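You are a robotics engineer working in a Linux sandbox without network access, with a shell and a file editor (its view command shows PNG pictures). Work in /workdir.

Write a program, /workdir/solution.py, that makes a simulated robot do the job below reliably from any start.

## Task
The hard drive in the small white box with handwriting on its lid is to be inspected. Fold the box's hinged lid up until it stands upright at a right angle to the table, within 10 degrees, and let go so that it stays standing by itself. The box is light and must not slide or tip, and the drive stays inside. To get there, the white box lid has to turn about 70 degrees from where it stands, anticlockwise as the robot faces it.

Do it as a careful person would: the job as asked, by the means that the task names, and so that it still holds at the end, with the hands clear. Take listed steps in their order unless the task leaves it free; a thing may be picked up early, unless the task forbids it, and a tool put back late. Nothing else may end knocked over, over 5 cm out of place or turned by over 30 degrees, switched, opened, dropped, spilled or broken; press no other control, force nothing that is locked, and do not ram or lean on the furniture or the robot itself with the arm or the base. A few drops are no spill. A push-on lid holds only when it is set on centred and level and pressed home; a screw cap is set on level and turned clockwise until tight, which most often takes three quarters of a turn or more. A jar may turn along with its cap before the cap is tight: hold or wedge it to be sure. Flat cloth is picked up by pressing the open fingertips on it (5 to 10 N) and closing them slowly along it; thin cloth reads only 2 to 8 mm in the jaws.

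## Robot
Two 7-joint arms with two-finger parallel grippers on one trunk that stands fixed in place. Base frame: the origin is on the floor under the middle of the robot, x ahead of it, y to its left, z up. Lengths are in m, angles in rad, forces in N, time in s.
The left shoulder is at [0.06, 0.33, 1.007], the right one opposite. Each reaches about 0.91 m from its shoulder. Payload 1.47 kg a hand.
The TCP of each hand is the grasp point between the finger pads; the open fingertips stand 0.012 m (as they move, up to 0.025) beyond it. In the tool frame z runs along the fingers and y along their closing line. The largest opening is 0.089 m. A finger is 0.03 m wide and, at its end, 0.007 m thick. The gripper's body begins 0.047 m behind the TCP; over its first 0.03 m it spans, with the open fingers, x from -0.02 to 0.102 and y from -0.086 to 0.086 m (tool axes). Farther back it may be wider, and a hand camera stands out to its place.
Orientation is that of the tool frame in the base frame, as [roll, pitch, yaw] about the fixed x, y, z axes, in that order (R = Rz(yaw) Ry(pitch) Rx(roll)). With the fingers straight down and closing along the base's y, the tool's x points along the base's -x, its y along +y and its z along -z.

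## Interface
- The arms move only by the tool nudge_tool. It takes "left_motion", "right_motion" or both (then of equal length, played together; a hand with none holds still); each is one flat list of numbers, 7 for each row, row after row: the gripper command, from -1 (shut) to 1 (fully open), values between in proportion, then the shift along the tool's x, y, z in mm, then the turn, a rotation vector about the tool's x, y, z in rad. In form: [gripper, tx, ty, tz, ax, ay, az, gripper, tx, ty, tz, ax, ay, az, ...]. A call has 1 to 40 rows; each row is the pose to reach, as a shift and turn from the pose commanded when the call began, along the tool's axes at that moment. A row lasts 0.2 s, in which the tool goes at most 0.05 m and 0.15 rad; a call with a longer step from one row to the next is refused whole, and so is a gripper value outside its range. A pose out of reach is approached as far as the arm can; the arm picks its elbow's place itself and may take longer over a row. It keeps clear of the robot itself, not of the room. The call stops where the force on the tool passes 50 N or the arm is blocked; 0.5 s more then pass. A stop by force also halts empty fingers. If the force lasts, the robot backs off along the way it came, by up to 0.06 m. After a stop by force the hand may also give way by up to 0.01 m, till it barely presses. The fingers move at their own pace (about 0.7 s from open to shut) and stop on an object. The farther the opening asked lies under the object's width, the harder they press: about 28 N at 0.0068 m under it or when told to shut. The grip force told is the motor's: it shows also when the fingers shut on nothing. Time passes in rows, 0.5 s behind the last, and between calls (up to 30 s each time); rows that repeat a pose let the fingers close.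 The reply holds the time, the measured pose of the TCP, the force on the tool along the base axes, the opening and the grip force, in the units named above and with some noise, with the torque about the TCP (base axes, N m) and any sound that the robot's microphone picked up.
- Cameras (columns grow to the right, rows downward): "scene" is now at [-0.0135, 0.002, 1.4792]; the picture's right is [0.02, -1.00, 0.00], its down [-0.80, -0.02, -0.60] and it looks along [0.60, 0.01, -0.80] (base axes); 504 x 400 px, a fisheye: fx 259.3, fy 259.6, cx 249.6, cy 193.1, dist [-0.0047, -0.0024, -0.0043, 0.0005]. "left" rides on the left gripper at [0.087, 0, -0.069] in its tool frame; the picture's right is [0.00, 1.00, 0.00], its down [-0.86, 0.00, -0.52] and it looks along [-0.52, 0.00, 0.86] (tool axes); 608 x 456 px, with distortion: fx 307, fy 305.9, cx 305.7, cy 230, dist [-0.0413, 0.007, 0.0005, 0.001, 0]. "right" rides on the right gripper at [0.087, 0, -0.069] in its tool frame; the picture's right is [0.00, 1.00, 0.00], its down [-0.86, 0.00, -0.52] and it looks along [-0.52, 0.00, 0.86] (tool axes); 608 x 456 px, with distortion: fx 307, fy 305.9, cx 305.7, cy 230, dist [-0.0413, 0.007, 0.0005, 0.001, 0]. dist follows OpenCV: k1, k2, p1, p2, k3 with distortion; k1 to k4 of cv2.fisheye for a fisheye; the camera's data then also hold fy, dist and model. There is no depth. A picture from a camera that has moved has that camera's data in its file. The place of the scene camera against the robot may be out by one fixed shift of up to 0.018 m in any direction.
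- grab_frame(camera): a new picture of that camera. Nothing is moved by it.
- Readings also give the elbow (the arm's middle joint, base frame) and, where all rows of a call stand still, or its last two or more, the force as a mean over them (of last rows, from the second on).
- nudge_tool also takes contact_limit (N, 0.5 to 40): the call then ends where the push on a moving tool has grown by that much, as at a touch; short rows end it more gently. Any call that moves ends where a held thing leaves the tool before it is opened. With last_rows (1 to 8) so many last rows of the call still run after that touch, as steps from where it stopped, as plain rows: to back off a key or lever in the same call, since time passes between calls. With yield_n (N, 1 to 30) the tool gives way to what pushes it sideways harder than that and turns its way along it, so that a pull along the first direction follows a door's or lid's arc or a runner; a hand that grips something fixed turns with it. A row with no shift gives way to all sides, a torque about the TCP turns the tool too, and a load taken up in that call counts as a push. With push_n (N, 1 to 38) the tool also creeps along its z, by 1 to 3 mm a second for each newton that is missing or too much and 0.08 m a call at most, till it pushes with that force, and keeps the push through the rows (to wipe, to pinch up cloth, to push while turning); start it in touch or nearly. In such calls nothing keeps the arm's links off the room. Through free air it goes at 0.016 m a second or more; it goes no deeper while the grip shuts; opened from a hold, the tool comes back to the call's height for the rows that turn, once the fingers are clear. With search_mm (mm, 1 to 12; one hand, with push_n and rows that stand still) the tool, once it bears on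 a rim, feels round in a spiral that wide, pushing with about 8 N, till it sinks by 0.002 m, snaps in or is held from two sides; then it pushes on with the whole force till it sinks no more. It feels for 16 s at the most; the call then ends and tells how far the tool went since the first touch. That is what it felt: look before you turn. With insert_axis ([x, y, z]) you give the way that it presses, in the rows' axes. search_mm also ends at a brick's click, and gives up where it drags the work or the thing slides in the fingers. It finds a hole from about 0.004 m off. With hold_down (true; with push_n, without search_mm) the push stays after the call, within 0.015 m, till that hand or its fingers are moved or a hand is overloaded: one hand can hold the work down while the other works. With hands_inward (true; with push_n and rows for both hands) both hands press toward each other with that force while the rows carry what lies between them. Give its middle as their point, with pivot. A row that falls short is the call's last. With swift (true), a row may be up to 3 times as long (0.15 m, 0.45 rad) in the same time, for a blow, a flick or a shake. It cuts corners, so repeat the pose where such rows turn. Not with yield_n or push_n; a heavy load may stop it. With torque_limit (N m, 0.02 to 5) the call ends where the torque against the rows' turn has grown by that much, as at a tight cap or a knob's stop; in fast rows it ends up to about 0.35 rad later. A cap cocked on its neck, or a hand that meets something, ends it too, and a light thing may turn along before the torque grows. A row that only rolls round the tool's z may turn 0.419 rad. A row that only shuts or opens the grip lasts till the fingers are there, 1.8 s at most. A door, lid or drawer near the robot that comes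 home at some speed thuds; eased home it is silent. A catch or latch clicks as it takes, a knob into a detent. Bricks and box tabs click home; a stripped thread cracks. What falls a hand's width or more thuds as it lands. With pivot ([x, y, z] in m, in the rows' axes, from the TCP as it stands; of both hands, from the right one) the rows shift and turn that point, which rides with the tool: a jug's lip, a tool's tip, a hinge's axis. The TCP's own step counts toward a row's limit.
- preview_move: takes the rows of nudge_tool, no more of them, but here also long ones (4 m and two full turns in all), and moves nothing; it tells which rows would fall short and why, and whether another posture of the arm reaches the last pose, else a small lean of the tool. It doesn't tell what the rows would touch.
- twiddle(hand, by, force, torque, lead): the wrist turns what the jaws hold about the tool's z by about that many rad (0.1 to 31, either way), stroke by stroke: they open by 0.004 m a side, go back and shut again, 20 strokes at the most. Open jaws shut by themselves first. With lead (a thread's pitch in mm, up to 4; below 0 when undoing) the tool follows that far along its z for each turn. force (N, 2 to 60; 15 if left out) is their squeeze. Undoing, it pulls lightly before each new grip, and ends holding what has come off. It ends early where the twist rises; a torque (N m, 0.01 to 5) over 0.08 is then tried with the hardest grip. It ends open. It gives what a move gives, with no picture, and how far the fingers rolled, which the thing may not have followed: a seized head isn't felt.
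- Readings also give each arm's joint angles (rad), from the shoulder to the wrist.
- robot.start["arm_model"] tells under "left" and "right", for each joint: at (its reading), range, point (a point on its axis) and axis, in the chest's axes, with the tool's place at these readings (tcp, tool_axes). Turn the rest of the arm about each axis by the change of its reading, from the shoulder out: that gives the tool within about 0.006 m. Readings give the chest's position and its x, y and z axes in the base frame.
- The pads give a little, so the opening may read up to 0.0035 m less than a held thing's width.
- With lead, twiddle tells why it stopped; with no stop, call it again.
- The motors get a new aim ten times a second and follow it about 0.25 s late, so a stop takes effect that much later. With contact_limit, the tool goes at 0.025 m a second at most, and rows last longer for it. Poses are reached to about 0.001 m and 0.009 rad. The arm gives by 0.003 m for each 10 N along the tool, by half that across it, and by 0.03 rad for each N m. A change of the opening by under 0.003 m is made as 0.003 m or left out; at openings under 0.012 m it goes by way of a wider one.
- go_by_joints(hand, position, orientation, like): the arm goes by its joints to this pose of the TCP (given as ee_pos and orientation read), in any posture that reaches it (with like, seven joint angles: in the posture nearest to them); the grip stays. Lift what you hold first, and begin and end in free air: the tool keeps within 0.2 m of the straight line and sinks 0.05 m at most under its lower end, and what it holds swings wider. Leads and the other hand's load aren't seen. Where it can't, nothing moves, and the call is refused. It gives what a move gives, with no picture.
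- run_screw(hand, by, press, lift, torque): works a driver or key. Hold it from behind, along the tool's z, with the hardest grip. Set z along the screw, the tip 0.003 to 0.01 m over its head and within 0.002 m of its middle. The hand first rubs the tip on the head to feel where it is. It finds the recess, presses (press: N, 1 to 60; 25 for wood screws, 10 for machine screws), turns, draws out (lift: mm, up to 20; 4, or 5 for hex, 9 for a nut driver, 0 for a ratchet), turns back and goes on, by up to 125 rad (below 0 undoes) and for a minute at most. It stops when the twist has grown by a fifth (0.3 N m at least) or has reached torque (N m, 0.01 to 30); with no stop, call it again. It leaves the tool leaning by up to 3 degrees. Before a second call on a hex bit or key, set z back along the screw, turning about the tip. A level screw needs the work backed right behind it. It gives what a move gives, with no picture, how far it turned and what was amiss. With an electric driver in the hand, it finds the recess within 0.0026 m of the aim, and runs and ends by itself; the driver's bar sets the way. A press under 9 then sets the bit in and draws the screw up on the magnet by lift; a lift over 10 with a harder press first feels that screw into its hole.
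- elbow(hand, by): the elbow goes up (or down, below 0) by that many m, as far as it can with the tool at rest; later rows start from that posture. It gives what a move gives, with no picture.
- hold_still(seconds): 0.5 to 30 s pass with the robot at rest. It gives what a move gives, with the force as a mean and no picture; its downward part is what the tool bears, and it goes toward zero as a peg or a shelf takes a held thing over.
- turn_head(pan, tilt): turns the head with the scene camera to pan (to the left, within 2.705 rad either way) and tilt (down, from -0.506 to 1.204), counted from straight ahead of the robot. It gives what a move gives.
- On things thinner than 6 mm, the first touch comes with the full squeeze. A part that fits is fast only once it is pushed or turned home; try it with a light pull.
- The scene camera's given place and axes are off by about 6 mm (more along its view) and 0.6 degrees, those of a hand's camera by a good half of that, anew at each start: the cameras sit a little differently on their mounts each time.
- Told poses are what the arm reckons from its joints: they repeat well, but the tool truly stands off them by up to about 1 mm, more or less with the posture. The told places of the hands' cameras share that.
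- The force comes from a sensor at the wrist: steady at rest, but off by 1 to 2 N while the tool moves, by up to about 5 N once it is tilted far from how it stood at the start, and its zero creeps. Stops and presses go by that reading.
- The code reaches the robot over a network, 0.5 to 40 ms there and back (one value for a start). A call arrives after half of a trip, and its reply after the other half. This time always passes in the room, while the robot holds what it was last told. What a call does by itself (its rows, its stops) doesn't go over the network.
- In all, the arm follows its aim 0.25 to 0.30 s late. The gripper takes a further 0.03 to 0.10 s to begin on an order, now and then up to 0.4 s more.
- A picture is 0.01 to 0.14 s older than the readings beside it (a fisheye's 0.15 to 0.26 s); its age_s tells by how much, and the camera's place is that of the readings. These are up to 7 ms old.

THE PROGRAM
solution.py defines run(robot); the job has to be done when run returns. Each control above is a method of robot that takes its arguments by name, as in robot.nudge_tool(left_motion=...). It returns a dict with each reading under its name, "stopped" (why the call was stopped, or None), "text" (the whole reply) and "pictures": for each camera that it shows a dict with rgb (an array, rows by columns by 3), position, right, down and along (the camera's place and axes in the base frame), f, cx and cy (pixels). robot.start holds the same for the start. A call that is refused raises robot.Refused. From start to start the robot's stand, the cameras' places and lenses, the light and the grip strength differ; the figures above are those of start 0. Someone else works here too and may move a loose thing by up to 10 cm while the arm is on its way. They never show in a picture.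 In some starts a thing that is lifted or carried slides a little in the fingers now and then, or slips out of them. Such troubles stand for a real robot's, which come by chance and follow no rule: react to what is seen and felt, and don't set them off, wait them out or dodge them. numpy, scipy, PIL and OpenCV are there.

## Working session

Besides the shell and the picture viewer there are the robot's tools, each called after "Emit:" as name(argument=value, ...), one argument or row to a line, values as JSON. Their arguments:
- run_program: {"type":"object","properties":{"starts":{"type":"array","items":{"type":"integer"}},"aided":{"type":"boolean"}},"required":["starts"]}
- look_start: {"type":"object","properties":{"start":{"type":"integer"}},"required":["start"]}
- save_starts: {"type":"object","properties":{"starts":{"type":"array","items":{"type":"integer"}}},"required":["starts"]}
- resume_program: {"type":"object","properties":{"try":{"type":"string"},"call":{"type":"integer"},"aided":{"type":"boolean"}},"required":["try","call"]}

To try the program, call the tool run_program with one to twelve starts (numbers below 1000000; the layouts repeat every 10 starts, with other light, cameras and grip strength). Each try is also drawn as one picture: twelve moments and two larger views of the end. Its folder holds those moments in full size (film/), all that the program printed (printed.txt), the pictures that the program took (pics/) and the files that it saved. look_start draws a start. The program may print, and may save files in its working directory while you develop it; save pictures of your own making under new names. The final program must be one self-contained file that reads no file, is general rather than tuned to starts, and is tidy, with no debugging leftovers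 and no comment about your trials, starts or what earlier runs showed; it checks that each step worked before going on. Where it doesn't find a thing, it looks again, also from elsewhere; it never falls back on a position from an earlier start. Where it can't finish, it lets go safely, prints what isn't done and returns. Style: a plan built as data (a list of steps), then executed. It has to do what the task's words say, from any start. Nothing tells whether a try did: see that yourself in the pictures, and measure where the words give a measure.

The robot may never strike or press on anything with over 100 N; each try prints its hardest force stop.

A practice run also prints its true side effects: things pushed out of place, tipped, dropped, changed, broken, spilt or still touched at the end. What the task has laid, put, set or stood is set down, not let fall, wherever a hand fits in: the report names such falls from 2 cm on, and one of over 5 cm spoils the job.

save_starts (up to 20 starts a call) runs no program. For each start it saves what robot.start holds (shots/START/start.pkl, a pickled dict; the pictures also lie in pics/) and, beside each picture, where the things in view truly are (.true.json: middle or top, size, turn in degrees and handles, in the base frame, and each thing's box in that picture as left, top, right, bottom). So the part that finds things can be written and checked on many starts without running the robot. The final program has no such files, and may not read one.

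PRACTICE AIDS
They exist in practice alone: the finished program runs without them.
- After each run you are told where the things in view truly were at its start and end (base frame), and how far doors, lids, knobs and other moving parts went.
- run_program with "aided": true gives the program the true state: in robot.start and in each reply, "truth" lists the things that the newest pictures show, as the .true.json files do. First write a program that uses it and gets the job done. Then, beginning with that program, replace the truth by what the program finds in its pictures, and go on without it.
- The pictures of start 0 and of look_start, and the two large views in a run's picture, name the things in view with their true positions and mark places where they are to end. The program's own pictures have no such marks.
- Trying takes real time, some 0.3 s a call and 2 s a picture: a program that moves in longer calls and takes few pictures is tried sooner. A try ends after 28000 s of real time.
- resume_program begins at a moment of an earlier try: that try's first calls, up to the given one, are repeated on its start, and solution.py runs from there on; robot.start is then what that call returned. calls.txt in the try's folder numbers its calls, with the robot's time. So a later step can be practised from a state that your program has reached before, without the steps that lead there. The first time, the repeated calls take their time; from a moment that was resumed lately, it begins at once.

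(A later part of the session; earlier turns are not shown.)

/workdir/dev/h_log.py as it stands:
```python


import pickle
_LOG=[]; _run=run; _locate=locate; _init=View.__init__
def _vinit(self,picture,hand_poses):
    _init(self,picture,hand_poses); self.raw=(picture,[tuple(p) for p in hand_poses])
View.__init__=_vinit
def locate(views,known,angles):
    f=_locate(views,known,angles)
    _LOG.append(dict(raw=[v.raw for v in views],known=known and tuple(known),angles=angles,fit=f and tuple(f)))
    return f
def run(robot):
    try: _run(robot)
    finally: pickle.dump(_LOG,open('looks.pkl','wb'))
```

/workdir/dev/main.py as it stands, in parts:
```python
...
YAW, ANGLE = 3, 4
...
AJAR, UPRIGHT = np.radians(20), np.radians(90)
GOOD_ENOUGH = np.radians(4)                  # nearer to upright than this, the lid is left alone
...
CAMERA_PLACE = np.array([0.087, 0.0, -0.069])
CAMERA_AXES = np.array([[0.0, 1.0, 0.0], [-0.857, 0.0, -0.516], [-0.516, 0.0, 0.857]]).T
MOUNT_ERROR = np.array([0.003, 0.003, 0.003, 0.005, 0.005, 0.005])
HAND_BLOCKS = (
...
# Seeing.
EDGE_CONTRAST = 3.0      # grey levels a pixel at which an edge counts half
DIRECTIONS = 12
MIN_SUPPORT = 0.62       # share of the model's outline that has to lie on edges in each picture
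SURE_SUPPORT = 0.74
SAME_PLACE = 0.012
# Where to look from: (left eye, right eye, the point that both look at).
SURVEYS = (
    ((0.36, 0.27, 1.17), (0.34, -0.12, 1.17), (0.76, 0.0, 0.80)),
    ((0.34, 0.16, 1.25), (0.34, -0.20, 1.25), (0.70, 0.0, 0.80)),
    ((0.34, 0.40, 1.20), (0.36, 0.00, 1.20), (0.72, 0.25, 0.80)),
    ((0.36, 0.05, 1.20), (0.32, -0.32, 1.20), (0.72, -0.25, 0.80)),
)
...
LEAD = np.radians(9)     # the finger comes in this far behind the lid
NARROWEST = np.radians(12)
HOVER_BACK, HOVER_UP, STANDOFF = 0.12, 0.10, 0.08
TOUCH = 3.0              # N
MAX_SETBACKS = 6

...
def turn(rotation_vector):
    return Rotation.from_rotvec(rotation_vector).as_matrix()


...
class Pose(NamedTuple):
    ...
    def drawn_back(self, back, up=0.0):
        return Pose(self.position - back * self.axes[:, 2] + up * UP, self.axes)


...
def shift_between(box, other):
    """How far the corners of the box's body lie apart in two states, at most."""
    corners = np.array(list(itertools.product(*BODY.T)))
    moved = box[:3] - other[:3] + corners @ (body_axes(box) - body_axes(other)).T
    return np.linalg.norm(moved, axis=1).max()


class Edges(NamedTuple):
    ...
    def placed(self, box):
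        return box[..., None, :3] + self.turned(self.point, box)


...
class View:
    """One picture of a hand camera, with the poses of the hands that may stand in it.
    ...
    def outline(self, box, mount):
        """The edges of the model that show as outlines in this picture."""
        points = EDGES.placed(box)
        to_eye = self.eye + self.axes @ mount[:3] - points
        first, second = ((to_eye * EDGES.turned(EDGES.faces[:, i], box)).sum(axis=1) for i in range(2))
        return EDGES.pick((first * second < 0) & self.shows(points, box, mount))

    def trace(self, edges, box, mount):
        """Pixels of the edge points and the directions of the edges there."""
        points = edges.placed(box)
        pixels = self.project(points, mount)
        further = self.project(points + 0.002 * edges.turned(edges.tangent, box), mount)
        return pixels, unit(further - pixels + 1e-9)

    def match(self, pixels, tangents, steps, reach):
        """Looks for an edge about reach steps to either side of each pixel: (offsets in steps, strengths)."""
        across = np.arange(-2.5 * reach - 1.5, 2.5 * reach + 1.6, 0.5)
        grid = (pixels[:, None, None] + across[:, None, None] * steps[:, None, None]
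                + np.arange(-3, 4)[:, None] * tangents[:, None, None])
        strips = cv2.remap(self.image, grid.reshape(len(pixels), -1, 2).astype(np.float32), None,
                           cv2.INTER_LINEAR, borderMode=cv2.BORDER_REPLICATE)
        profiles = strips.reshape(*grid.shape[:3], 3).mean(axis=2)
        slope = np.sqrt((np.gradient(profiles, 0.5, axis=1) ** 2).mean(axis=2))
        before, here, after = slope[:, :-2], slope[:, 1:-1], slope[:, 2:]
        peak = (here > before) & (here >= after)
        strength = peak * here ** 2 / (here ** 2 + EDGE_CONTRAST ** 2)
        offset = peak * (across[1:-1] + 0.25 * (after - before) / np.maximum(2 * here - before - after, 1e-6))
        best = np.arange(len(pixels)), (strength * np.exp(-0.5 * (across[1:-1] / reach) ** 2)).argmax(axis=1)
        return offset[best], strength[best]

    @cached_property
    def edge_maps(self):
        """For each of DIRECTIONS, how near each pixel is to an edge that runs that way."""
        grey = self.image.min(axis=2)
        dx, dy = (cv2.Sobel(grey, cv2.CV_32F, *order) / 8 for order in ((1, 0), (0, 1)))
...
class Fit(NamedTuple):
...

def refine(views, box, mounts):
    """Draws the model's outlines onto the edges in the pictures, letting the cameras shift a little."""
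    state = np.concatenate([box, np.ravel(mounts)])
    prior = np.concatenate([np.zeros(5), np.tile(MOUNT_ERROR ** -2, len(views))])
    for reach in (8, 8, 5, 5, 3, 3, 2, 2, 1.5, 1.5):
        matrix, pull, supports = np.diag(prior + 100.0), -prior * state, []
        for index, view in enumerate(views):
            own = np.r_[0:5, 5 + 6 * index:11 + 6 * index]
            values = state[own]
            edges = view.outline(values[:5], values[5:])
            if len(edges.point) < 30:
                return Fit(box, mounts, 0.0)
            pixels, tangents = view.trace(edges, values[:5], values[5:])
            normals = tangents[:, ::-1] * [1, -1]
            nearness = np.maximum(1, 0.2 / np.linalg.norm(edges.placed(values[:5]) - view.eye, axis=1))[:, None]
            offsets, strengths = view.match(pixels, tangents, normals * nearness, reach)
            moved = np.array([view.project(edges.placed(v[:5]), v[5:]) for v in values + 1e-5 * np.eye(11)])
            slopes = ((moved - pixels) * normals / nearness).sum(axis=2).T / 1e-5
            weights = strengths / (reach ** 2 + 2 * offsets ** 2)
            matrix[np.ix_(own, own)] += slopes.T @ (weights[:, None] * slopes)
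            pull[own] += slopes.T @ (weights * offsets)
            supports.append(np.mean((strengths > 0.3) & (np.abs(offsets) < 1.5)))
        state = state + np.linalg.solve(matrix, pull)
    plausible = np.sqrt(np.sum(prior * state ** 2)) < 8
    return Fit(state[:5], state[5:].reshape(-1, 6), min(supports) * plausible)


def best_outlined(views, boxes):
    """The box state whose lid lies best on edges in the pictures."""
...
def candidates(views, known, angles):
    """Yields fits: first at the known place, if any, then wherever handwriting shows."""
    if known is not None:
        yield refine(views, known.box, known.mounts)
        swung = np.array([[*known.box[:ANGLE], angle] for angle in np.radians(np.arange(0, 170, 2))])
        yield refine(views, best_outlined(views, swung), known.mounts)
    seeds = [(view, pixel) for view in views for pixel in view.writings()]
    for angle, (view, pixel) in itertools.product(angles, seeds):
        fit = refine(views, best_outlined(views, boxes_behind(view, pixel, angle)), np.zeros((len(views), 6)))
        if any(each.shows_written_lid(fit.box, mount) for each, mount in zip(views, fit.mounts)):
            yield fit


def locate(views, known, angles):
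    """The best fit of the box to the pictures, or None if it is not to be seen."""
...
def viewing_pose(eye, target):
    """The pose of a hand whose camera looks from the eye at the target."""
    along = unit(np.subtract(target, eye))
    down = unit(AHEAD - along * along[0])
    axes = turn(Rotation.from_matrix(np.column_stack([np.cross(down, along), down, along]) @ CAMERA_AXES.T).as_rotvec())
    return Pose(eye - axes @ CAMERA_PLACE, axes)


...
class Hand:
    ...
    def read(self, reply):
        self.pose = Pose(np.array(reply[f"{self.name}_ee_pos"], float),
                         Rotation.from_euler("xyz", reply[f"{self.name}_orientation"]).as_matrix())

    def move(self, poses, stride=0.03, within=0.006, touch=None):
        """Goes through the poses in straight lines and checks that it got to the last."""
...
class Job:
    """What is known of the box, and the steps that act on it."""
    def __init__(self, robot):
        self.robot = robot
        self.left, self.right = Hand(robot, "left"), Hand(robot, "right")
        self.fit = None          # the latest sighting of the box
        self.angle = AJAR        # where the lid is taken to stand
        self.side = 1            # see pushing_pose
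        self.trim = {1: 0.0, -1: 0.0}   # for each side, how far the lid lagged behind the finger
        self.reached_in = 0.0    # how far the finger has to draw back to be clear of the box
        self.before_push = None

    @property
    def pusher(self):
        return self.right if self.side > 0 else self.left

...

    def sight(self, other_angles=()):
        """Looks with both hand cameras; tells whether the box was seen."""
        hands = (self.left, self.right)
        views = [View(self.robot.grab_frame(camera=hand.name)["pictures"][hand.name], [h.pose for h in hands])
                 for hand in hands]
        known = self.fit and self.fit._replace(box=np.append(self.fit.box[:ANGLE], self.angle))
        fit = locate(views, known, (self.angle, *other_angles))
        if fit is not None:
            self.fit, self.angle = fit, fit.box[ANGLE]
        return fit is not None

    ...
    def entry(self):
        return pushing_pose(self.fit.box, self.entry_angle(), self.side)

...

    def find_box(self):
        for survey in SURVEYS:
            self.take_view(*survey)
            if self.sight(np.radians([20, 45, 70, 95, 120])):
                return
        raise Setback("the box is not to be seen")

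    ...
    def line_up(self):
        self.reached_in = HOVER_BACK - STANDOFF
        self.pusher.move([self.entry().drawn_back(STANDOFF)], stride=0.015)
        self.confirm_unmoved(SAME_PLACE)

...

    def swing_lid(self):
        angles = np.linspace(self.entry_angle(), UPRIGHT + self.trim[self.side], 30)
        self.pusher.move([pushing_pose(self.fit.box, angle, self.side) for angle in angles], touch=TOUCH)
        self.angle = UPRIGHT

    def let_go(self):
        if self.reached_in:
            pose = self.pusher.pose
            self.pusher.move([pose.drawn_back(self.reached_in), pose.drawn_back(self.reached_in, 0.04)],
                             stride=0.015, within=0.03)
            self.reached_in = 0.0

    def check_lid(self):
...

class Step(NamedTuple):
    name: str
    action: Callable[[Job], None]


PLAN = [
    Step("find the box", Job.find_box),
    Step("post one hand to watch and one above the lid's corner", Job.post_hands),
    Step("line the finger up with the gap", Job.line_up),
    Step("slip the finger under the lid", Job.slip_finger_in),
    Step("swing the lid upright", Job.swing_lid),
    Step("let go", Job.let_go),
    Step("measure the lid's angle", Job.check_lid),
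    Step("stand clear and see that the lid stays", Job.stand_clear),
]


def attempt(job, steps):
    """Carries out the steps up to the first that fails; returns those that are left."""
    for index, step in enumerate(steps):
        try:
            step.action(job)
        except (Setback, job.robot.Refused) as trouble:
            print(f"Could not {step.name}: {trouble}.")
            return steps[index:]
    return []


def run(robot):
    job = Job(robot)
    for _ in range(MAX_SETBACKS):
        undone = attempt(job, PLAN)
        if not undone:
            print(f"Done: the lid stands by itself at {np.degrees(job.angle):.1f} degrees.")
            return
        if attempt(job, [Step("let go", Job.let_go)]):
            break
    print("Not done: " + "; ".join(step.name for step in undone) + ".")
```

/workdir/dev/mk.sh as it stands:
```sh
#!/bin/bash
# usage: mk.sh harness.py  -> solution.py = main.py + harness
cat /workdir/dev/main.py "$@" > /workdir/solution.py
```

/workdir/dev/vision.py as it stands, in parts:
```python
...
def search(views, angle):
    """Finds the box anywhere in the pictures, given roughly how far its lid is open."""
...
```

View /workdir/dev/v.png

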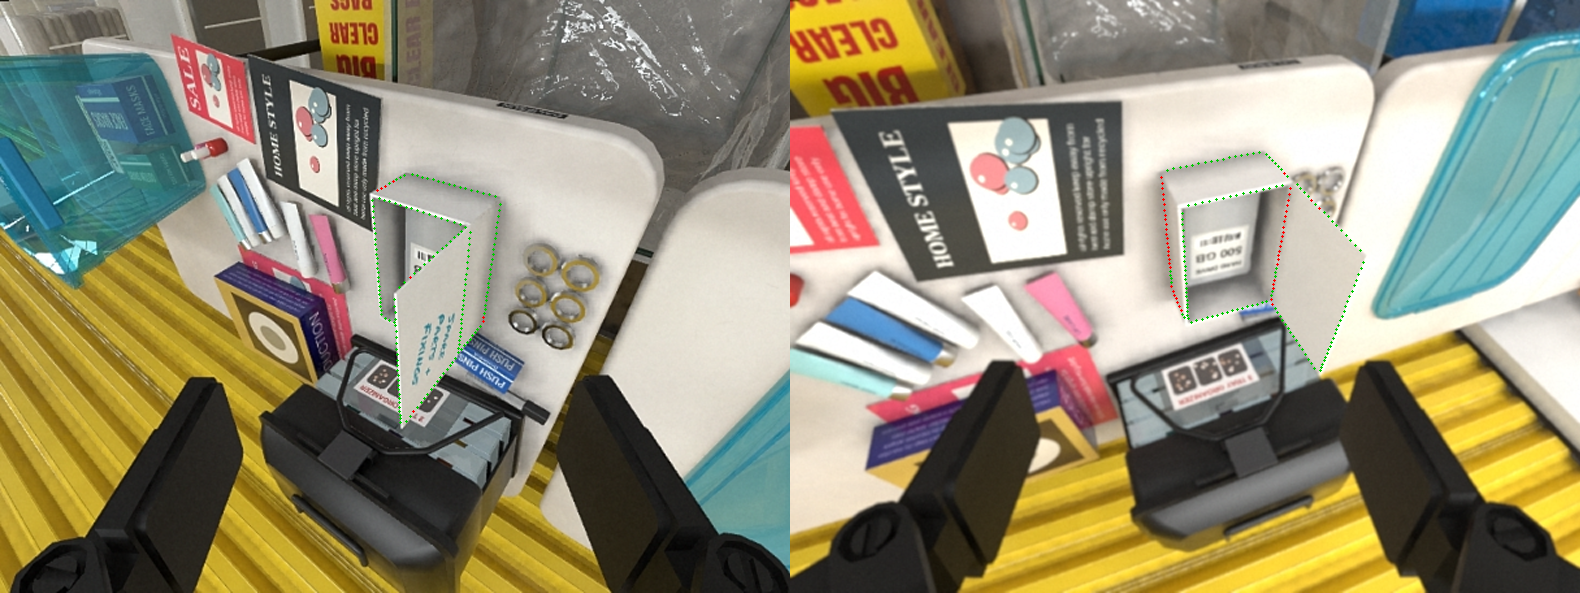

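```bash
cd /workdir/dev && nproc && cp main.py main_v1.py && python3 - <<'EOF'
s=open('main.py').read()
old='''        swung = np.array([[*known.box[:ANGLE], angle] for angle in np.radians(np.arange(0, 170, 2))])
        yield refine(views, best_outlined(views, swung), known.mounts)
'''
new='''        swung = np.array([[*known.box[:ANGLE], angle] for angle in np.linspace(NARROWEST, WIDEST, 80)])
        fit = refine(views, best_outlined(views, swung), known.mounts)
        if fit.box[ANGLE] > NARROWEST:   # the rim of the open box has the outline of a shut lid
            yield fit
'''
assert old in s
s=s.replace(old,new)
s=s.replace("NARROWEST = np.radians(12)\n","NARROWEST, WIDEST = np.radians(12), np.radians(170)\n")
open('main.py','w').write(s)
EOF
cat > aug.py <<'EOF'
import os; os.environ['OMP_NUM_THREADS']=os.environ['OPENBLAS_NUM_THREADS']='1'
import pickle,glob,sys,time,re,numpy as np,cv2,multiprocessing as mp
cv2.setNumThreads(1)
import main as m
np.set_printoptions(precision=1,suppress=True,linewidth=190)
H=np.array([[0.683,0.117,0.831],[0.733,0.017,0.831],[0.733,0.067,0.831]])
def params(rng,level):
    return dict(gain=np.exp(rng.uniform(-.3,.35)*level),blur=rng.uniform(0,1.3)*level,noise=rng.uniform(0,5)*level,cast=1+rng.uniform(-.05,.05,3)*level)
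def aug(p,a,rng):
    f=np.asarray(p['rgb'],np.float32)
    if a['blur']>.2: f=cv2.GaussianBlur(f,(0,0),a['blur'])
    f=f*a['gain']*a['cast']+rng.normal(0,a['noise']+1e-9,f.shape)
    return {**p,'rgb':np.clip(f,0,255).astype(np.uint8)}
def load(d,seed,level):
    L=pickle.load(open(d+'/looks.pkl','rb'))
    if 'start153' in d and '011' in d: L=L[:6]
    if '/007_' in d: L=L[2:]
    rng=np.random.default_rng([seed,int(re.search(r'start(\d+)',d)[1])]); A=[params(rng,level) for _ in range(2)]
    return L,A,[[m.View(aug(p,a,rng),[m.Pose(*h) for h in hp]) for (p,hp),a in zip(l['raw'],A)] for l in L]
def one(args):
    d,seed,level=args
    L,A,VV=load(d,seed,level)
    hinge=H[np.linalg.norm(H-L[1]['fit'][0][:3],axis=1).argmin()]
    fit=None; ang=m.AJAR; out=[]; t=time.time()
    for k,(l,V) in enumerate(zip(L,VV)):
        if k==4: ang=m.UPRIGHT
        known=fit and fit._replace(box=np.append(fit.box[:4],ang))
        f=m.locate(V,known,(ang,*l['angles'][1:]))
        true=np.r_[hinge,np.radians(2),m.AJAR if k<4 else L[4]['fit'][0][4]]
        if f is None:
            out.append((0,np.full(5,np.nan)))
            if fit is None: fit=m.Fit(*l['fit'])
        else: fit,ang=f,f.box[4]; out.append((f.support,(f.box-true)*[1000,1000,1000,57.3,57.3]))
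    return d,seed,A,out,time.time()-t
if __name__=='__main__':
    level=float(sys.argv[1]); seeds=range(int(sys.argv[2]),int(sys.argv[3]))
    ds=[d for p in ('006','007','011') for d in sorted(glob.glob(f'/workdir/runs/{p}_*'))]
    R=mp.Pool(os.cpu_count()).map(one,[(d,s,level) for d in ds for s in seeds],1)
    S=np.array([[o[0] for o in r[3]] for r in R]); E=np.array([[o[1] for o in r[3]] for r in R])
    print('runs',len(R),'misses per look',(S==0).sum(0),'time mean/max',np.mean([r[4] for r in R]).round(1),np.max([r[4] for r in R]).round(1))
    print('support pct 5/25/50',np.percentile(S*100,[5,25,50],axis=0))
    print('max err per look\n',np.nanmax(abs(E),axis=0))
    for r,s,e in zip(R,S,E):
        if (s==0).any() or np.nanmax(abs(e[:,:3]))>14 or np.nanmax(abs(e[:,3:]))>3:
            print(r[0][-13:],r[1],[(round(a['gain'],2),round(a['blur'],1),round(a['noise'],1)) for a in r[2]],(s*100).round(),np.nanmax(abs(e),axis=0))
EOF
time python3 aug.py 0 0 1
```

```text
2
runs 20 misses per look [0 0 0 0 0 0] time mean/max 2.8 15.0
support pct 5/25/50 [[82.1 80.5 83.2 83.2 81.7 79.8]
 [87.2 87.1 86.3 87.1 87.6 83.9]
 [88.8 89.  90.2 89.4 90.  87.3]]
max err per look
 [[4.1 4.6 5.9 0.5 0.8]
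 [4.  4.6 5.6 0.6 1.5]
 [4.3 5.  5.5 0.5 0.5]
 [3.6 4.6 5.  0.5 0.4]
 [4.5 3.6 5.4 0.6 0.5]
 [7.7 4.3 7.5 0.6 1.4]]
real	0m38.116s
user	1m0.088s
sys	0m1.429s
```

```bash
cd /workdir/dev && time timeout 560 python3 aug.py 1 0 2
```

```text
runs 40 misses per look [2 1 1 0 0 2] time mean/max 9.2 74.3
support pct 5/25/50 [[63.3 70.8 73.3 74.7 71.4 61.9]
 [83.2 83.2 82.7 83.5 82.1 76.7]
 [85.9 85.8 85.8 86.5 84.9 81.7]]
max err per look
 [[4.7 4.9 5.5 0.6 0.8]
 [4.1 4.7 5.9 0.6 1.4]
 [4.6 5.1 5.8 0.5 0.5]
 [3.6 4.8 6.2 0.8 0.5]
 [6.3 4.5 8.2 0.7 1.5]
 [7.9 4.6 7.9 0.6 1.4]]
s/006_start26 0 [(np.float64(1.4), 1.1, 3.8), (np.float64(1.4), 1.2, 4.5)] [ 0.  0.  0. 78. 69. 66.] [6.4 3.8 7.7 0.2 1.1]
s/007_start28 0 [(np.float64(1.41), 1.3, 0.8), (np.float64(1.28), 0.3, 4.7)] [78. 83. 81. 85. 72.  0.] [6.3 2.2 4.  0.7 0.5]
s/007_start30 1 [(np.float64(1.21), 0.1, 0.7), (np.float64(0.81), 0.1, 0.3)] [ 0. 68. 68. 72. 72.  0.] [3.  2.  2.4 0.3 1.5]
real	3m18.012s
user	6m5.191s
sys	0m8.209s
```

```bash
cd /workdir/dev && cat > sep.py <<'EOF'
from aug import *
def feats(V,f):
    out=[]
    for v,mt in zip(V,f.mounts):
        e=v.outline(f.box,mt)
        if len(e.point)<30: return None
        px,t=v.trace(e,f.box,mt); near=np.maximum(1,0.2/np.linalg.norm(e.placed(f.box)-v.eye,axis=1))[:,None]
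        o,s=v.match(px,t,t[:,::-1]*[1,-1]*near,1.5)
        c,r=np.rint(px).astype(int).T
        out.append((o,s,cv2.erode(v.image.min(2),np.ones((3,3)))[r,c],e.on_lid))
    return out
def one(args):
    d,seed,level=args
    L,A,VV=load(d,seed,level); rng=np.random.default_rng(seed+len(d)+int(d[-1])); out=[]
    for k,(l,V) in enumerate(zip(L,VV)):
        t=m.Fit(*l['fit'])
        if '011_start153' in d and k==5: t=m.Fit(*L[4]['fit'])
        f=m.refine(V,t.box,t.mounts); out.append((k,'true',f.support,feats(V,f),0,0))
        for j in range(7):
            b=t.box.copy()
            if j<2: b[4]+=np.radians(rng.uniform(8,70))*(1 if k<4 else rng.choice([-1,-1,1]))
            else:
                a=rng.uniform(0,6.28); b[:2]+=rng.uniform(.012,.1 if j>4 else .04)*np.array([np.cos(a),np.sin(a)]); b[3]+=rng.normal(0,.1)*(j%2)
            g=m.refine(V,b,t.mounts); ds,da=m.shift_between(g.box,f.box),abs(g.box[4]-f.box[4])
            if (ds>.01 or da>.06) and g.support>0: out.append((k,'angle' if j<2 else 'place',g.support,feats(V,g),ds,da))
    return out
if __name__=='__main__':
    ds=[d for p in ('006','007','011') for d in sorted(glob.glob(f'/workdir/runs/{p}_*'))]
    R=mp.Pool(2).map(one,[(d,s,lv) for d in ds for s,lv in ((0,1),(1,1),(2,0))],1)
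    pickle.dump([x for r in R for x in r if x[3]],open('sep.pkl','wb'))
EOF
time timeout 570 python3 sep.py
```

```text
real	5m24.805s
user	10m26.737s
sys	0m3.991s
```

```bash
cd /workdir/dev && cat > sep2.py <<'EOF'
import pickle,numpy as np
np.set_printoptions(precision=1,suppress=True,linewidth=190)
R=pickle.load(open('sep.pkl','rb'))
def sup(F,tol=1.5,clip=None,floor=.6,mode='min',lid=False,th=.3):
    v=[];hl=nl=0
    for o,s,g,ol in F:
        h=(s>th)&(abs(o)<tol); c=(g>clip)&~h if clip else np.zeros(len(h),bool)
        v.append(h.sum()/max(len(h)-c.sum(),floor*len(h))); hl+=h[ol].sum(); nl+=ol.sum()-c[ol].sum()
    r={'min':min(v),'mean':np.mean(v),'mix':(min(v)+np.mean(v))/2}[mode]
    return min(r,hl/max(nl,1)) if lid else r
for kw in [dict(),dict(tol=2),dict(clip=240),dict(clip=230),dict(clip=240,tol=2),dict(clip=240,mode='mean'),dict(clip=240,mode='mix'),dict(clip=240,lid=True),dict(clip=240,mode='mean',lid=True),dict(clip=240,mode='mix',lid=True),dict(mode='mean'),dict(mode='mean',lid=True)]:
    T=[100*sup(r[3],**kw) for r in R if r[1]=='true']
    A=[100*sup(r[3],**kw) for r in R if r[1]=='angle']; P=[100*sup(r[3],**kw) for r in R if r[1]=='place']
    print(str(kw).ljust(50),'true',np.percentile(T,[0,1,5,25]),'angle',np.percentile(A,[90,99,100]),'place',np.percentile(P,[90,99,100]))
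print(len(T),len(A),len(P))
for r in sorted([r for r in R if r[1]!='true'],key=lambda r:-sup(r[3],clip=240,lid=True))[:14]: print(r[0],r[1],round(r[2],2),round(sup(r[3],clip=240,lid=True),2),round(r[4]*1000),round(np.degrees(r[5])))
EOF
python3 sep2.py
```

```text
{}                                                 true [53.6 60.8 72.8 83.1] angle [72.3 77.1 80. ] place [58.1 72.7 80. ]
{'tol': 2}                                         true [55.2 65.  77.1 87.1] angle [77.4 82.2 86.1] place [65.5 79.2 87. ]
{'clip': 240}                                      true [62.9 68.7 76.3 83.9] angle [73.9 78.6 82.6] place [62.  76.4 81.4]
{'clip': 230}                                      true [63.7 68.7 76.8 83.9] angle [74.7 80.  84.6] place [63.3 77.1 84. ]
{'clip': 240, 'tol': 2}                            true [71.2 74.6 81.9 87.5] angle [79.4 84.3 86.5] place [69.4 82.6 89. ]
{'clip': 240, 'mode': 'mean'}                      true [73.2 76.3 82.5 87.7] angle [77.  81.  83.4] place [67.8 79.8 84.8]
{'clip': 240, 'mode': 'mix'}                       true [69.9 73.1 79.2 85.9] angle [75.4 79.6 83. ] place [64.9 78.1 83.1]
{'clip': 240, 'lid': True}                         true [62.9 68.7 76.3 83.9] angle [69.7 76.3 82.5] place [61.5 76.1 81.4]
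{'clip': 240, 'mode': 'mean', 'lid': True}         true [73.2 76.3 82.5 87.7] angle [71.3 77.1 83. ] place [67.4 79.1 84.8]
{'clip': 240, 'mode': 'mix', 'lid': True}          true [69.9 73.1 79.2 85.9] angle [70.7 76.8 82.5] place [64.3 77.  83.1]
{'mode': 'mean'}                                   true [67.6 71.2 81.6 87. ] angle [74.5 78.8 81.2] place [64.4 77.6 84.8]
{'mode': 'mean', 'lid': True}                      true [65.2 69.3 80.7 87. ] angle [67.7 73.6 76.8] place [63.1 76.9 84.8]
360 695 1480
3 angle 0.73 0.83 2 11
3 place 0.68 0.81 11 1
0 place 0.79 0.8 11 5
0 place 0.77 0.8 13 3
1 angle 0.65 0.79 1 11
1 place 0.66 0.79 15 1
1 angle 0.65 0.78 2 11
1 place 0.69 0.78 15 1
0 angle 0.73 0.78 3 29
3 place 0.76 0.77 10 0
0 place 0.73 0.77 12 2
1 angle 0.67 0.77 1 14
0 place 0.76 0.77 15 4
5 angle 0.81 0.77 10 4
```

```bash
cd /workdir/dev && cat > sep3.py <<'EOF'
from aug import *
def feats(V,f):
    out=[]
    for v,mt in zip(V,f.mounts):
        e=v.outline(f.box,mt)
        if len(e.point)<30: return None
        px,t=v.trace(e,f.box,mt); near=np.maximum(1,0.2/np.linalg.norm(e.placed(f.box)-v.eye,axis=1))[:,None]
        st=t[:,::-1]*[1,-1]*near
        across=np.arange(-5.25,5.3,.5)
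        grid=px[:,None,None]+across[:,None,None]*st[:,None,None]+np.arange(-6,7)[:,None]*t[:,None,None]
        S=cv2.remap(v.image,grid.reshape(len(px),-1,2).astype(np.float32),None,cv2.INTER_LINEAR,borderMode=cv2.BORDER_REPLICATE).reshape(*grid.shape[:3],3)
        out.append((np.rint(S).astype(np.uint8) if 0 else S.astype(np.float16),e.on_lid))
    return out
def one(args):
    d,seed,level=args
    L,A,VV=load(d,seed,level); rng=np.random.default_rng(seed+len(d)+int(d[-1])); out=[]
    for k,(l,V) in enumerate(zip(L,VV)):
        t=m.Fit(*l['fit'])
        if '011_start153' in d and k==5: t=m.Fit(*L[4]['fit'])
        f=m.refine(V,t.box,t.mounts); out.append((k,'true',f.support,feats(V,f),0,0))
        for j in range(5):
            b=t.box.copy()
            if j<2: b[4]+=np.radians(rng.uniform(8,70))*(1 if k<4 else rng.choice([-1,-1,1]))
            else:
                a=rng.uniform(0,6.28); b[:2]+=rng.uniform(.012,.1 if j>3 else .04)*np.array([np.cos(a),np.sin(a)]); b[3]+=rng.normal(0,.1)*(j%2)
            g=m.refine(V,b,t.mounts); ds,da=m.shift_between(g.box,f.box),abs(g.box[4]-f.box[4])
            if (ds>.012 or da>.08) and g.support>0.55: out.append((k,'angle' if j<2 else 'place',g.support,feats(V,g),ds,da))
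    return out
if __name__=='__main__':
    ds=[d for p in ('006','007','011') for d in sorted(glob.glob(f'/workdir/runs/{p}_*'))]
    R=mp.Pool(2).map(one,[(d,s,lv) for d in ds for s,lv in ((0,1),(1,1),(2,0))],1)
    pickle.dump([x for r in R for x in r if x[3]],open('sep3.pkl','wb'))
EOF
time timeout 570 python3 sep3.py; ls -la sep3.pkl
```

```text
-rw-r--r-- 1 agent agent 596126565 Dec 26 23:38 sep3.pkl
real	2m19.882s
user	4m30.567s
sys	0m3.421s
```

```bash
cd /workdir/dev && cat > sep4.py <<'EOF'
import pickle,numpy as np
np.set_printoptions(precision=1,suppress=True,linewidth=190)
R=pickle.load(open('sep3.pkl','rb'))
across=np.arange(-5.25,5.3,.5)
def pts(S,half,k,C=3.0,reach=1.5):
    S=S[:,:,6-half:7+half].astype(np.float32)
    slope=np.sqrt((np.gradient(S.mean(2),.5,axis=1)**2).mean(2))
    rough2=((S[:,:,2:]-S[:,:,:-2])**2/4).mean((2,3))[:,1:-1]
    b,h,a=slope[:,:-2],slope[:,1:-1],slope[:,2:]
    pk=(h>b)&(h>=a); s=pk*h**2/(h**2+C**2+k*rough2)
    o=pk*(across[1:-1]+.25*(a-b)/np.maximum(2*h-b-a,1e-6))
    best=np.arange(len(S)),(s*np.exp(-.5*(across[1:-1]/reach)**2)).argmax(1)
    return o[best],s[best],S[:,9:13,half].min((1,2))
def sup(F,tol,th,mode,lid,clip=240):
    v=[];hl=nl=0
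    for (o,s,g),ol in F:
        h=(s>th)&(abs(o)<tol); c=(g>clip)&~h
        v.append(h.sum()/max(len(h)-c.sum(),.6*len(h))); hl+=h[ol].sum(); nl+=ol.sum()-c[ol].sum()
    r={'min':min(v),'mean':np.mean(v)}[mode]
    return min(r,hl/max(nl,1)) if lid else r
kind=np.array([r[1] for r in R]); print((kind=='true').sum(),(kind=='angle').sum(),(kind=='place').sum())
for half,k in ((3,0),(3,10),(3,30),(5,10),(5,30)):
    FF=[[(pts(S,half,k),ol) for S,ol in r[3]] for r in R]
    for tol,th,mode,lid in ((1.5,.3,'min',0),(2,.3,'min',0),(1.5,.3,'mean',1),(2,.3,'mean',1),(1.5,.2,'mean',1),(1,.3,'mean',1)):
        v=100*np.array([sup(F,tol,th,mode,lid) for F in FF])
        print(half,k,tol,th,mode.ljust(4),lid,'true',np.percentile(v[kind=='true'],[0,1,5,25]),'angle',np.percentile(v[kind=='angle'],[90,99,100]),'place',np.percentile(v[kind=='place'],[90,99,100]))
EOF
time python3 sep4.py
```

```text
360 625 98
3 0 1.5 0.3 min  0 true [62.9 68.6 76.3 83.9] angle [74.4 80.6 84.3] place [69.4 77.1 79.9]
3 0 2 0.3 min  0 true [71.2 75.8 81.9 87.6] angle [79.5 84.4 87.1] place [78.7 84.5 89. ]
3 0 1.5 0.3 mean 1 true [73.7 76.9 82.3 87.8] angle [72.5 80.2 84.7] place [73.4 82.3 82.9]
3 0 2 0.3 mean 1 true [79.2 84.7 87.2 90.9] angle [78.8 86.  87.9] place [80.2 86.8 90.3]
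3 0 1.5 0.2 mean 1 true [75.7 78.1 83.4 88.2] angle [73.6 80.9 88.9] place [74.7 83.7 83.9]
3 0 1 0.3 mean 1 true [56.4 64.  72.3 81.2] angle [63.8 70.8 77. ] place [60.2 70.1 70.4]
3 10 1.5 0.3 min  0 true [50.6 61.6 68.8 79.4] angle [61.1 68.4 74.5] place [59.  65.7 69. ]
3 10 2 0.3 min  0 true [56.4 64.3 74.8 81.9] angle [64.7 71.9 76.7] place [65.2 76.7 83.3]
3 10 1.5 0.3 mean 1 true [56.7 63.3 73.1 82.8] angle [53.9 67.2 74.7] place [62.8 74.5 77.1]
3 10 2 0.3 mean 1 true [61.  71.3 78.  85.4] angle [57.1 71.7 77.7] place [68.4 78.4 84.8]
3 10 1.5 0.2 mean 1 true [67.3 71.1 78.  85. ] angle [57.4 69.4 79.9] place [65.5 75.1 78.2]
3 10 1 0.3 mean 1 true [47.  55.8 64.  77.3] angle [48.2 60.4 67.8] place [53.4 65.5 66. ]
3 30 1.5 0.3 min  0 true [41.6 47.9 56.1 67.7] angle [53.8 59.9 61.7] place [50.6 60.4 61. ]
3 30 2 0.3 min  0 true [45.9 51.9 60.3 70.4] angle [56.9 62.8 66.1] place [57.2 71.1 74.4]
3 30 1.5 0.3 mean 1 true [41.5 47.4 56.2 71.7] angle [45.7 60.7 63.2] place [56.1 70.  70.7]
3 30 2 0.3 mean 1 true [42.7 52.9 60.4 73.4] angle [48.5 63.6 66.6] place [61.8 74.5 77.8]
3 30 1.5 0.2 mean 1 true [51.2 58.5 66.9 78.8] angle [50.5 64.4 72.6] place [60.3 72.1 75.3]
3 30 1 0.3 mean 1 true [35.4 44.  50.  67.4] angle [42.1 54.6 58.3] place [47.8 60.3 62.1]
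5 10 1.5 0.3 min  0 true [51.5 59.6 66.8 78.8] angle [59.5 68.6 72.6] place [56.  63.7 66.7]
5 10 2 0.3 min  0 true [59.1 62.2 73.9 80.9] angle [62.8 70.9 75.4] place [62.8 75.1 81.4]
5 10 1.5 0.3 mean 1 true [60.4 63.8 72.4 81.8] angle [52.2 66.5 72.3] place [61.1 72.2 76.5]
5 10 2 0.3 mean 1 true [62.2 69.5 78.6 84.6] angle [54.1 70.3 74.6] place [66.2 76.7 84.5]
5 10 1.5 0.2 mean 1 true [67.7 70.5 76.7 84.3] angle [55.1 68.8 75.4] place [64.7 73.9 77.7]
5 10 1 0.3 mean 1 true [48.2 55.4 63.3 77.2] angle [47.  60.7 66.7] place [52.  64.9 65.4]
5 30 1.5 0.3 min  0 true [39.8 46.4 54.2 66.4] angle [52.6 58.9 61.7] place [49.3 59.8 60.7]
5 30 2 0.3 min  0 true [43.1 49.  57.8 68.6] angle [54.8 61.  65.2] place [55.7 66.7 72.7]
5 30 1.5 0.3 mean 1 true [36.  44.9 56.1 70.6] angle [44.6 59.  63.3] place [55.2 67.1 70.3]
5 30 2 0.3 mean 1 true [36.6 47.5 58.5 72.6] angle [47.  63.2 66. ] place [59.7 71.6 76.9]
5 30 1.5 0.2 mean 1 true [51.3 55.5 66.8 78. ] angle [48.9 63.5 69.5] place [58.8 71.  75.1]
5 30 1 0.3 mean 1 true [30.5 41.  49.4 66.6] angle [41.1 54.  58.4] place [46.7 59.  60.1]
real	0m15.032s
user	0m13.823s
sys	0m1.300s
```

```bash
cd /workdir/dev && rm -f sep3.pkl sep.pkl && python3 - <<'EOF'
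s=open('main.py').read()
def rep(old,new):
    global s
    assert s.count(old)==1,(s.count(old),old)
    s=s.replace(old,new)
rep('''EDGE_CONTRAST = 3.0      # grey levels a pixel at which an edge counts half
DIRECTIONS = 12
MIN_SUPPORT = 0.62       # share of the model's outline that has to lie on edges in each picture
SURE_SUPPORT = 0.74
''','''EDGE_CONTRAST = 3.0      # grey levels a pixel at which an edge counts half
GLARE = 240              # grey level from which an edge may be washed out
DIRECTIONS = 12
MIN_SUPPORT = 0.64       # share of the model's outline that has to lie on edges in the pictures
SURE_SUPPORT = 0.82      # from this share on, no better fit is looked for
''')
rep('''        profiles = strips.reshape(*grid.shape[:3], 3).mean(axis=2)
        slope = np.sqrt((np.gradient(profiles, 0.5, axis=1) ** 2).mean(axis=2))
''','''        strips = strips.reshape(*grid.shape[:3], 3)
        slope = np.sqrt((np.gradient(strips.mean(axis=2), 0.5, axis=1) ** 2).mean(axis=2))
        texture = ((strips[:, 1:-1, 2:] - strips[:, 1:-1, :-2]) ** 2).mean(axis=(2, 3))
''')
rep('''        strength = peak * here ** 2 / (here ** 2 + EDGE_CONTRAST ** 2)
''','''        strength = peak * here ** 2 / (here ** 2 + EDGE_CONTRAST ** 2 + 2.5 * texture)
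''')
rep('''        return offset[best], strength[best]
''','''        return offset[best], strength[best]

    def glares(self, pixels):
        columns, rows = np.rint(pixels).astype(int).T
        return self.image[rows, columns].min(axis=1) > GLARE
''')
rep('''        matrix, pull, supports = np.diag(prior + 100.0), -prior * state, []
''','''        matrix, pull, tally = np.diag(prior + 100.0), -prior * state, []
''')
rep('''            supports.append(np.mean((strengths > 0.3) & (np.abs(offsets) < 1.5)))
        state = state + np.linalg.solve(matrix, pull)
    plausible = np.sqrt(np.sum(prior * state ** 2)) < 8
    return Fit(state[:5], state[5:].reshape(-1, 6), min(supports) * plausible)
''','''            tally.append([(strengths > 0.2) & (np.abs(offsets) < 1.5), view.glares(pixels), edges.on_lid])
        state = state + np.linalg.solve(matrix, pull)
    plausible = np.sqrt(np.sum(prior * state ** 2)) < 8
    return Fit(state[:5], state[5:].reshape(-1, 6), plausible * support(*np.hstack(tally)))
''')
rep('''def refine(views, box, mounts):
''','''def support(on_edge, in_glare, on_lid):
    """The share of the outline that lies on edges: of the whole box or of its lid, whichever is less."""
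    weights = np.where(in_glare & ~on_edge, 0.25, 1.0)
    return min(on_edge.sum() / weights.sum(), on_edge[on_lid].sum() / max(weights[on_lid].sum(), 30))


def refine(views, box, mounts):
''')
open('main.py','w').write(s)
EOF
time python3 aug.py 0 0 1; time timeout 500 python3 aug.py 1 0 2
```

```text
runs 20 misses per look [0 0 0 0 0 0] time mean/max 5.1 17.0
support pct 5/25/50 [[86.3 86.  86.6 87.1 85.2 81.3]
 [88.6 87.9 88.9 89.6 87.5 82.3]
 [89.6 90.1 89.9 90.9 90.2 84.2]]
max err per look
 [[ 4.2  4.8  6.3  0.5  0.8]
 [ 3.9  4.8  5.5  0.6  0.9]
 [ 4.5  5.2  5.3  0.5  0.5]
 [ 3.6  4.8  4.8  0.6  0.5]
 [ 5.4  4.3  7.4  0.5  1. ]
 [ 9.2  3.3 11.7  0.6  2.1]]
runs 40 misses per look [1 0 0 0 0 0] time mean/max 12.7 33.7
support pct 5/25/50 [[72.4 81.5 82.  82.7 77.8 69.9]
 [84.  85.1 84.5 87.3 83.3 77. ]
 [86.6 86.3 87.5 88.3 86.1 80.5]]
max err per look
 [[ 4.7  4.9  6.   0.6  2.1]
 [ 4.1  4.9  6.   0.6  0.9]
 [ 4.7  5.3  5.8  0.6  0.5]
 [ 3.7  4.9  5.8  0.7  0.5]
 [ 7.   4.4  7.4  0.6  1.2]
 [ 8.3  5.2 11.4  0.8  2.4]]
s/006_start26 0 [(np.float64(1.4), 1.1, 3.8), (np.float64(1.4), 1.2, 4.5)] [ 0. 77. 77. 84. 73. 66.] [6.8 2.5 9.  0.3 1. ]
real	1m0.558s
user	1m42.761s
sys	0m2.534s

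real	4m22.342s
user	8m22.024s
sys	0m8.799s
```

```bash
cd /workdir/dev && python3 - <<'EOF'
s=open('main.py').read()
def rep(old,new):
    global s
    assert s.count(old)==1,(s.count(old),old)
    s=s.replace(old,new)
rep('''CAMERA_AXES = np.array([[0.0, 1.0, 0.0], [-0.857, 0.0, -0.516], [-0.516, 0.0, 0.857]]).T
''','''CAMERA_AXES = Rotation.from_euler("zy", [90, -31], degrees=True).as_matrix()   # right, down, along
''')
rep('''    axes = turn(Rotation.from_matrix(np.column_stack([np.cross(down, along), down, along]) @ CAMERA_AXES.T).as_rotvec())
''','''    axes = np.column_stack([np.cross(down, along), down, along]) @ CAMERA_AXES.T
''')
rep('''        self.pusher.move([self.entry().drawn_back(STANDOFF)], stride=0.015)
''','''        self.pusher.move([self.entry().drawn_back(STANDOFF)], stride=0.005, touch=2 * TOUCH)
''')
rep('''        self.before_push = None

''','''        self.before_push = None  # the box as it stood before a push that is yet to be checked

''')
rep('''    def sight(self, other_angles=()):
''','''    def lid_is_off(self):
        return abs(self.angle - UPRIGHT) > GOOD_ENOUGH

    def has_pushed(self):
        return self.before_push is not None

    def sight(self, other_angles=()):
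''')
rep('''    def find_box(self):
        for survey in SURVEYS:
''','''    def find_box(self):
        self.before_push = None
        for survey in SURVEYS:
''')
rep('''        self.reached_in = HOVER_BACK
        self.before_push = self.fit.box
''','''        self.reached_in = HOVER_BACK
''')
rep('''    def swing_lid(self):
''','''    def swing_lid(self):
        self.before_push = self.fit.box
''')
a=s.index('class Step(NamedTuple):')
s=s[:a]+'''class Step(NamedTuple):
    name: str
    action: Callable[[Job], None]
    needed: Callable[[Job], bool] = lambda job: True


LET_GO = Step("draw the finger clear of the box", Job.let_go, Job.is_reaching_in)
PLAN = [
    Step("find the box", Job.find_box),
    Step("post one hand to watch and one above the lid's corner", Job.post_hands, Job.lid_is_off),
    Step("line the finger up with the gap", Job.line_up, Job.lid_is_off),
    Step("slip the finger behind the lid", Job.slip_finger_in, Job.lid_is_off),
    Step("swing the lid upright", Job.swing_lid, Job.lid_is_off),
    LET_GO,
    Step("measure the lid's angle", Job.check_lid, Job.has_pushed),
    Step("stand clear and see that the lid stays", Job.stand_clear),
]


def attempt(job, steps):
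    """Carries out the steps up to the first that fails; returns those that are left."""
    for index, step in enumerate(steps):
        try:
            if step.needed(job):
                step.action(job)
        except (Setback, job.robot.Refused) as trouble:
            print(f"Could not {step.name}: {trouble}.")
            return steps[index:]
    return []


def run(robot):
    job = Job(robot)
    for _ in range(MAX_ROUNDS):
        undone = attempt(job, PLAN)
        if not undone:
            print(f"Done: the lid stands by itself at {np.degrees(job.angle):.1f} degrees.")
            return
        if attempt(job, [LET_GO]):
            break
    print("Not done: " + "; ".join(step.name for step in undone) + ".")
'''
rep('MAX_SETBACKS = 6','MAX_ROUNDS = 6')
rep('''    def let_go(self):
        if self.reached_in:
            pose = self.pusher.pose
            self.pusher.move([pose.drawn_back(self.reached_in), pose.drawn_back(self.reached_in, 0.04)],
                             stride=0.015, within=0.03)
            self.reached_in = 0.0
''','''    def let_go(self):
        clear = self.pusher.pose.drawn_back(self.reached_in)
        self.pusher.move([clear, clear.drawn_back(0.0, 0.04)], stride=0.015, within=0.03)
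        self.reached_in = 0.0
''')
rep('''    def has_pushed(self):
''','''    def is_reaching_in(self):
        return self.reached_in > 0

    def has_pushed(self):
''')
open('main.py','w').write(s)
EOF
python3 -c "
import main as m,numpy as np
print(m.CAMERA_AXES.T.round(3))
import main_v1 as o
print(np.abs(m.viewing_pose(*m.SURVEYS[0][::2]).axes-o.viewing_pose(*m.SURVEYS[0][::2]).axes).max())"
cat > h_trim.py <<'EOF'


_rng=np.random.default_rng()
_jinit=Job.__init__
def _j(self,robot):
    _jinit(self,robot)
    self.trim[1]=np.radians(_rng.choice([-1,1,1,1])*_rng.uniform(8,28)); print('TRIM',np.degrees(self.trim[1]).round())
Job.__init__=_j
_chk=Job.check_lid; _n=[]
def _c(self):
    try: _chk(self)
    finally:
        if not _n: self.trim[1]=0.0
        _n.append(1)
PLAN[6]=PLAN[6]._replace(action=_c)
EOF
./mk.sh h_log.py h_trim.py
```

```text
[[ 0.     1.     0.   ]
 [-0.857  0.    -0.515]
 [-0.515  0.     0.857]]
0.0008962564931618289
```

Emit:
run_program(
  starts=[34,35,36,37,38,153],
)

```text
start 34: the program ran to its end; ended at 68 s after 40 calls; force stops 0; side effects: none; picture: runs/012_start34/film.png
truly, at the start (base frame, m): white box lid middle [0.735, -0.046, 0.855], turned to 20.0 degrees (shut 0.0, open 170.0)
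truly, at the end (base frame, m): white box lid middle [0.733, 0.016, 0.898], turned to 88.9 degrees (shut 0.0, open 170.0)
truly, parts that move: white box lid turns from 0 (shut) to 170 (open) degrees: 20 at the start, 20 to 88.9 on the way, 88.9 at the end; tackle box lid latch turns from 0 (shut) to 90 (open) degrees: 0 at the start, 0 to 0 on the way, 0 at the end; tackle box front door turns from 0 (shut) to 92 (open) degrees: 0 at the start, 0 to 0 on the way, 0 at the end
TRIM -16.0
Could not measure the lid's angle: the lid stands at 73 degrees.
Done: the lid stands by itself at 88.7 degrees.

start 35: the program ran to its end; ended at 76 s after 40 calls; force stops 0; side effects: none; picture: runs/012_start35/film.png
truly, at the start (base frame, m): white box lid middle [0.735, 0.004, 0.855], turned to 20.0 degrees (shut 0.0, open 170.0)
truly, at the end (base frame, m): white box lid middle [0.733, 0.067, 0.898], turned to 89.4 degrees (shut 0.0, open 170.0); catalog middle [0.635, -0.24, 0.757], turned -96.0 degrees; curtain ring middle [0.69, 0.175, 0.76], turned -90.0 degrees
truly, parts that move: white box lid turns from 0 (shut) to 170 (open) degrees: 20 at the start, 20 to 119.2 on the way, 89.4 at the end; tackle box lid latch turns from 0 (shut) to 90 (open) degrees: 0 at the start, 0 to 0 on the way, 0 at the end; tackle box front door turns from 0 (shut) to 92 (open) degrees: 0 at the start, 0 to 0 on the way, 0 at the end
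TRIM 27.0
Could not measure the lid's angle: the lid stands at 121 degrees.
Done: the lid stands by itself at 88.5 degrees.

start 36: the program ran to its end; ended at 66 s after 40 calls; force stops 0; side effects: none; picture: runs/012_start36/film.png
truly, at the start (base frame, m): white box lid middle [0.685, 0.054, 0.855], turned to 20.0 degrees (shut 0.0, open 170.0)
truly, at the end (base frame, m): white box lid middle [0.683, 0.119, 0.898], turned to 91.1 degrees (shut 0.0, open 170.0); catalog middle [0.585, -0.19, 0.757], turned -96.0 degrees; curtain ring middle [0.64, 0.225, 0.76], turned -90.0 degrees; curtain ring middle [0.64, 0.178, 0.76], turned -90.0 degrees; curtain ring middle [0.69, 0.225, 0.76], turned -90.0 degrees; curtain ring middle [0.69, 0.178, 0.76], turned -90.0 degrees
truly, parts that move: white box lid turns from 0 (shut) to 170 (open) degrees: 20 at the start, 20 to 91.1 on the way, 91.1 at the end; tackle box lid latch turns from 0 (shut) to 90 (open) degrees: 0 at the start, 0 to 0 on the way, 0 at the end; tackle box front door turns from 0 (shut) to 92 (open) degrees: 0 at the start, 0 to 0 on the way, 0 at the end
TRIM -21.0
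Could not measure the lid's angle: the lid stands at 68 degrees.
Done: the lid stands by itself at 92.3 degrees.

start 37: the program ran to its end; ended at 72 s after 40 calls; force stops 0; side effects: none; picture: runs/012_start37/film.png
truly, at the start (base frame, m): white box lid middle [0.735, -0.046, 0.855], turned to 20.0 degrees (shut 0.0, open 170.0)
truly, at the end (base frame, m): white box lid middle [0.733, 0.017, 0.898], turned to 89.2 degrees (shut 0.0, open 170.0); curtain ring middle [0.69, 0.125, 0.76], turned -90.0 degrees
truly, parts that move: white box lid turns from 0 (shut) to 170 (open) degrees: 20 at the start, 20 to 116.7 on the way, 89.2 at the end; tackle box lid latch turns from 0 (shut) to 90 (open) degrees: 0 at the start, 0 to 0 on the way, 0 at the end; tackle box front door turns from 0 (shut) to 92 (open) degrees: 0 at the start, 0 to 0 on the way, 0 at the end
TRIM 27.0
Could not measure the lid's angle: the lid stands at 118 degrees.
Done: the lid stands by itself at 88.2 degrees.

start 38: the program ran to its end; ended at 66 s after 40 calls; force stops 0; side effects: none; picture: runs/012_start38/film.png
truly, at the start (base frame, m): white box lid middle [0.735, 0.004, 0.855], turned to 20.0 degrees (shut 0.0, open 170.0)
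truly, at the end (base frame, m): white box lid middle [0.733, 0.067, 0.898], turned to 89.6 degrees (shut 0.0, open 170.0); curtain ring middle [0.69, 0.175, 0.76], turned -90.0 degrees; catalog middle [0.635, -0.24, 0.757], turned -96.0 degrees; curtain ring middle [0.69, 0.128, 0.76], turned -90.0 degrees
truly, parts that move: white box lid turns from 0 (shut) to 170 (open) degrees: 20 at the start, 20 to 89.6 on the way, 89.6 at the end; tackle box lid latch turns from 0 (shut) to 90 (open) degrees: 0 at the start, 0 to 0 on the way, 0 at the end; tackle box front door turns from 0 (shut) to 92 (open) degrees: 0 at the start, 0 to 0 on the way, 0 at the end
TRIM -16.0
Could not measure the lid's angle: the lid stands at 73 degrees.
Done: the lid stands by itself at 89.3 degrees.

start 153: the program ran to its end; ended at 78 s after 40 calls; force stops 0; side effects: none; picture: runs/012_start153/film.png
truly, at the start (base frame, m): white box lid middle [0.685, 0.054, 0.855], turned to 20.0 degrees (shut 0.0, open 170.0); catalog middle [0.585, -0.19, 0.757], turned -96.0 degrees
truly, at the end (base frame, m): white box lid middle [0.683, 0.116, 0.898], turned to 88.8 degrees (shut 0.0, open 170.0); catalog middle [0.585, -0.19, 0.757], turned -96.0 degrees; curtain ring middle [0.64, 0.225, 0.76], turned -90.0 degrees; curtain ring middle [0.64, 0.178, 0.76], turned -90.0 degrees; curtain ring middle [0.69, 0.225, 0.76], turned -90.0 degrees; curtain ring middle [0.69, 0.178, 0.76], turned -90.0 degrees
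truly, parts that move: white box lid turns from 0 (shut) to 170 (open) degrees: 20 at the start, 20 to 112.7 on the way, 88.8 at the end; tackle box lid latch turns from 0 (shut) to 90 (open) degrees: 0 at the start, 0 to 0 on the way, 0 at the end; tackle box front door turns from 0 (shut) to 92 (open) degrees: 0 at the start, 0 to 0 on the way, 0 at the end
TRIM 22.0
Could not measure the lid's angle: the lid stands at 114 degrees.
Done: the lid stands by itself at 90.5 degrees.
```

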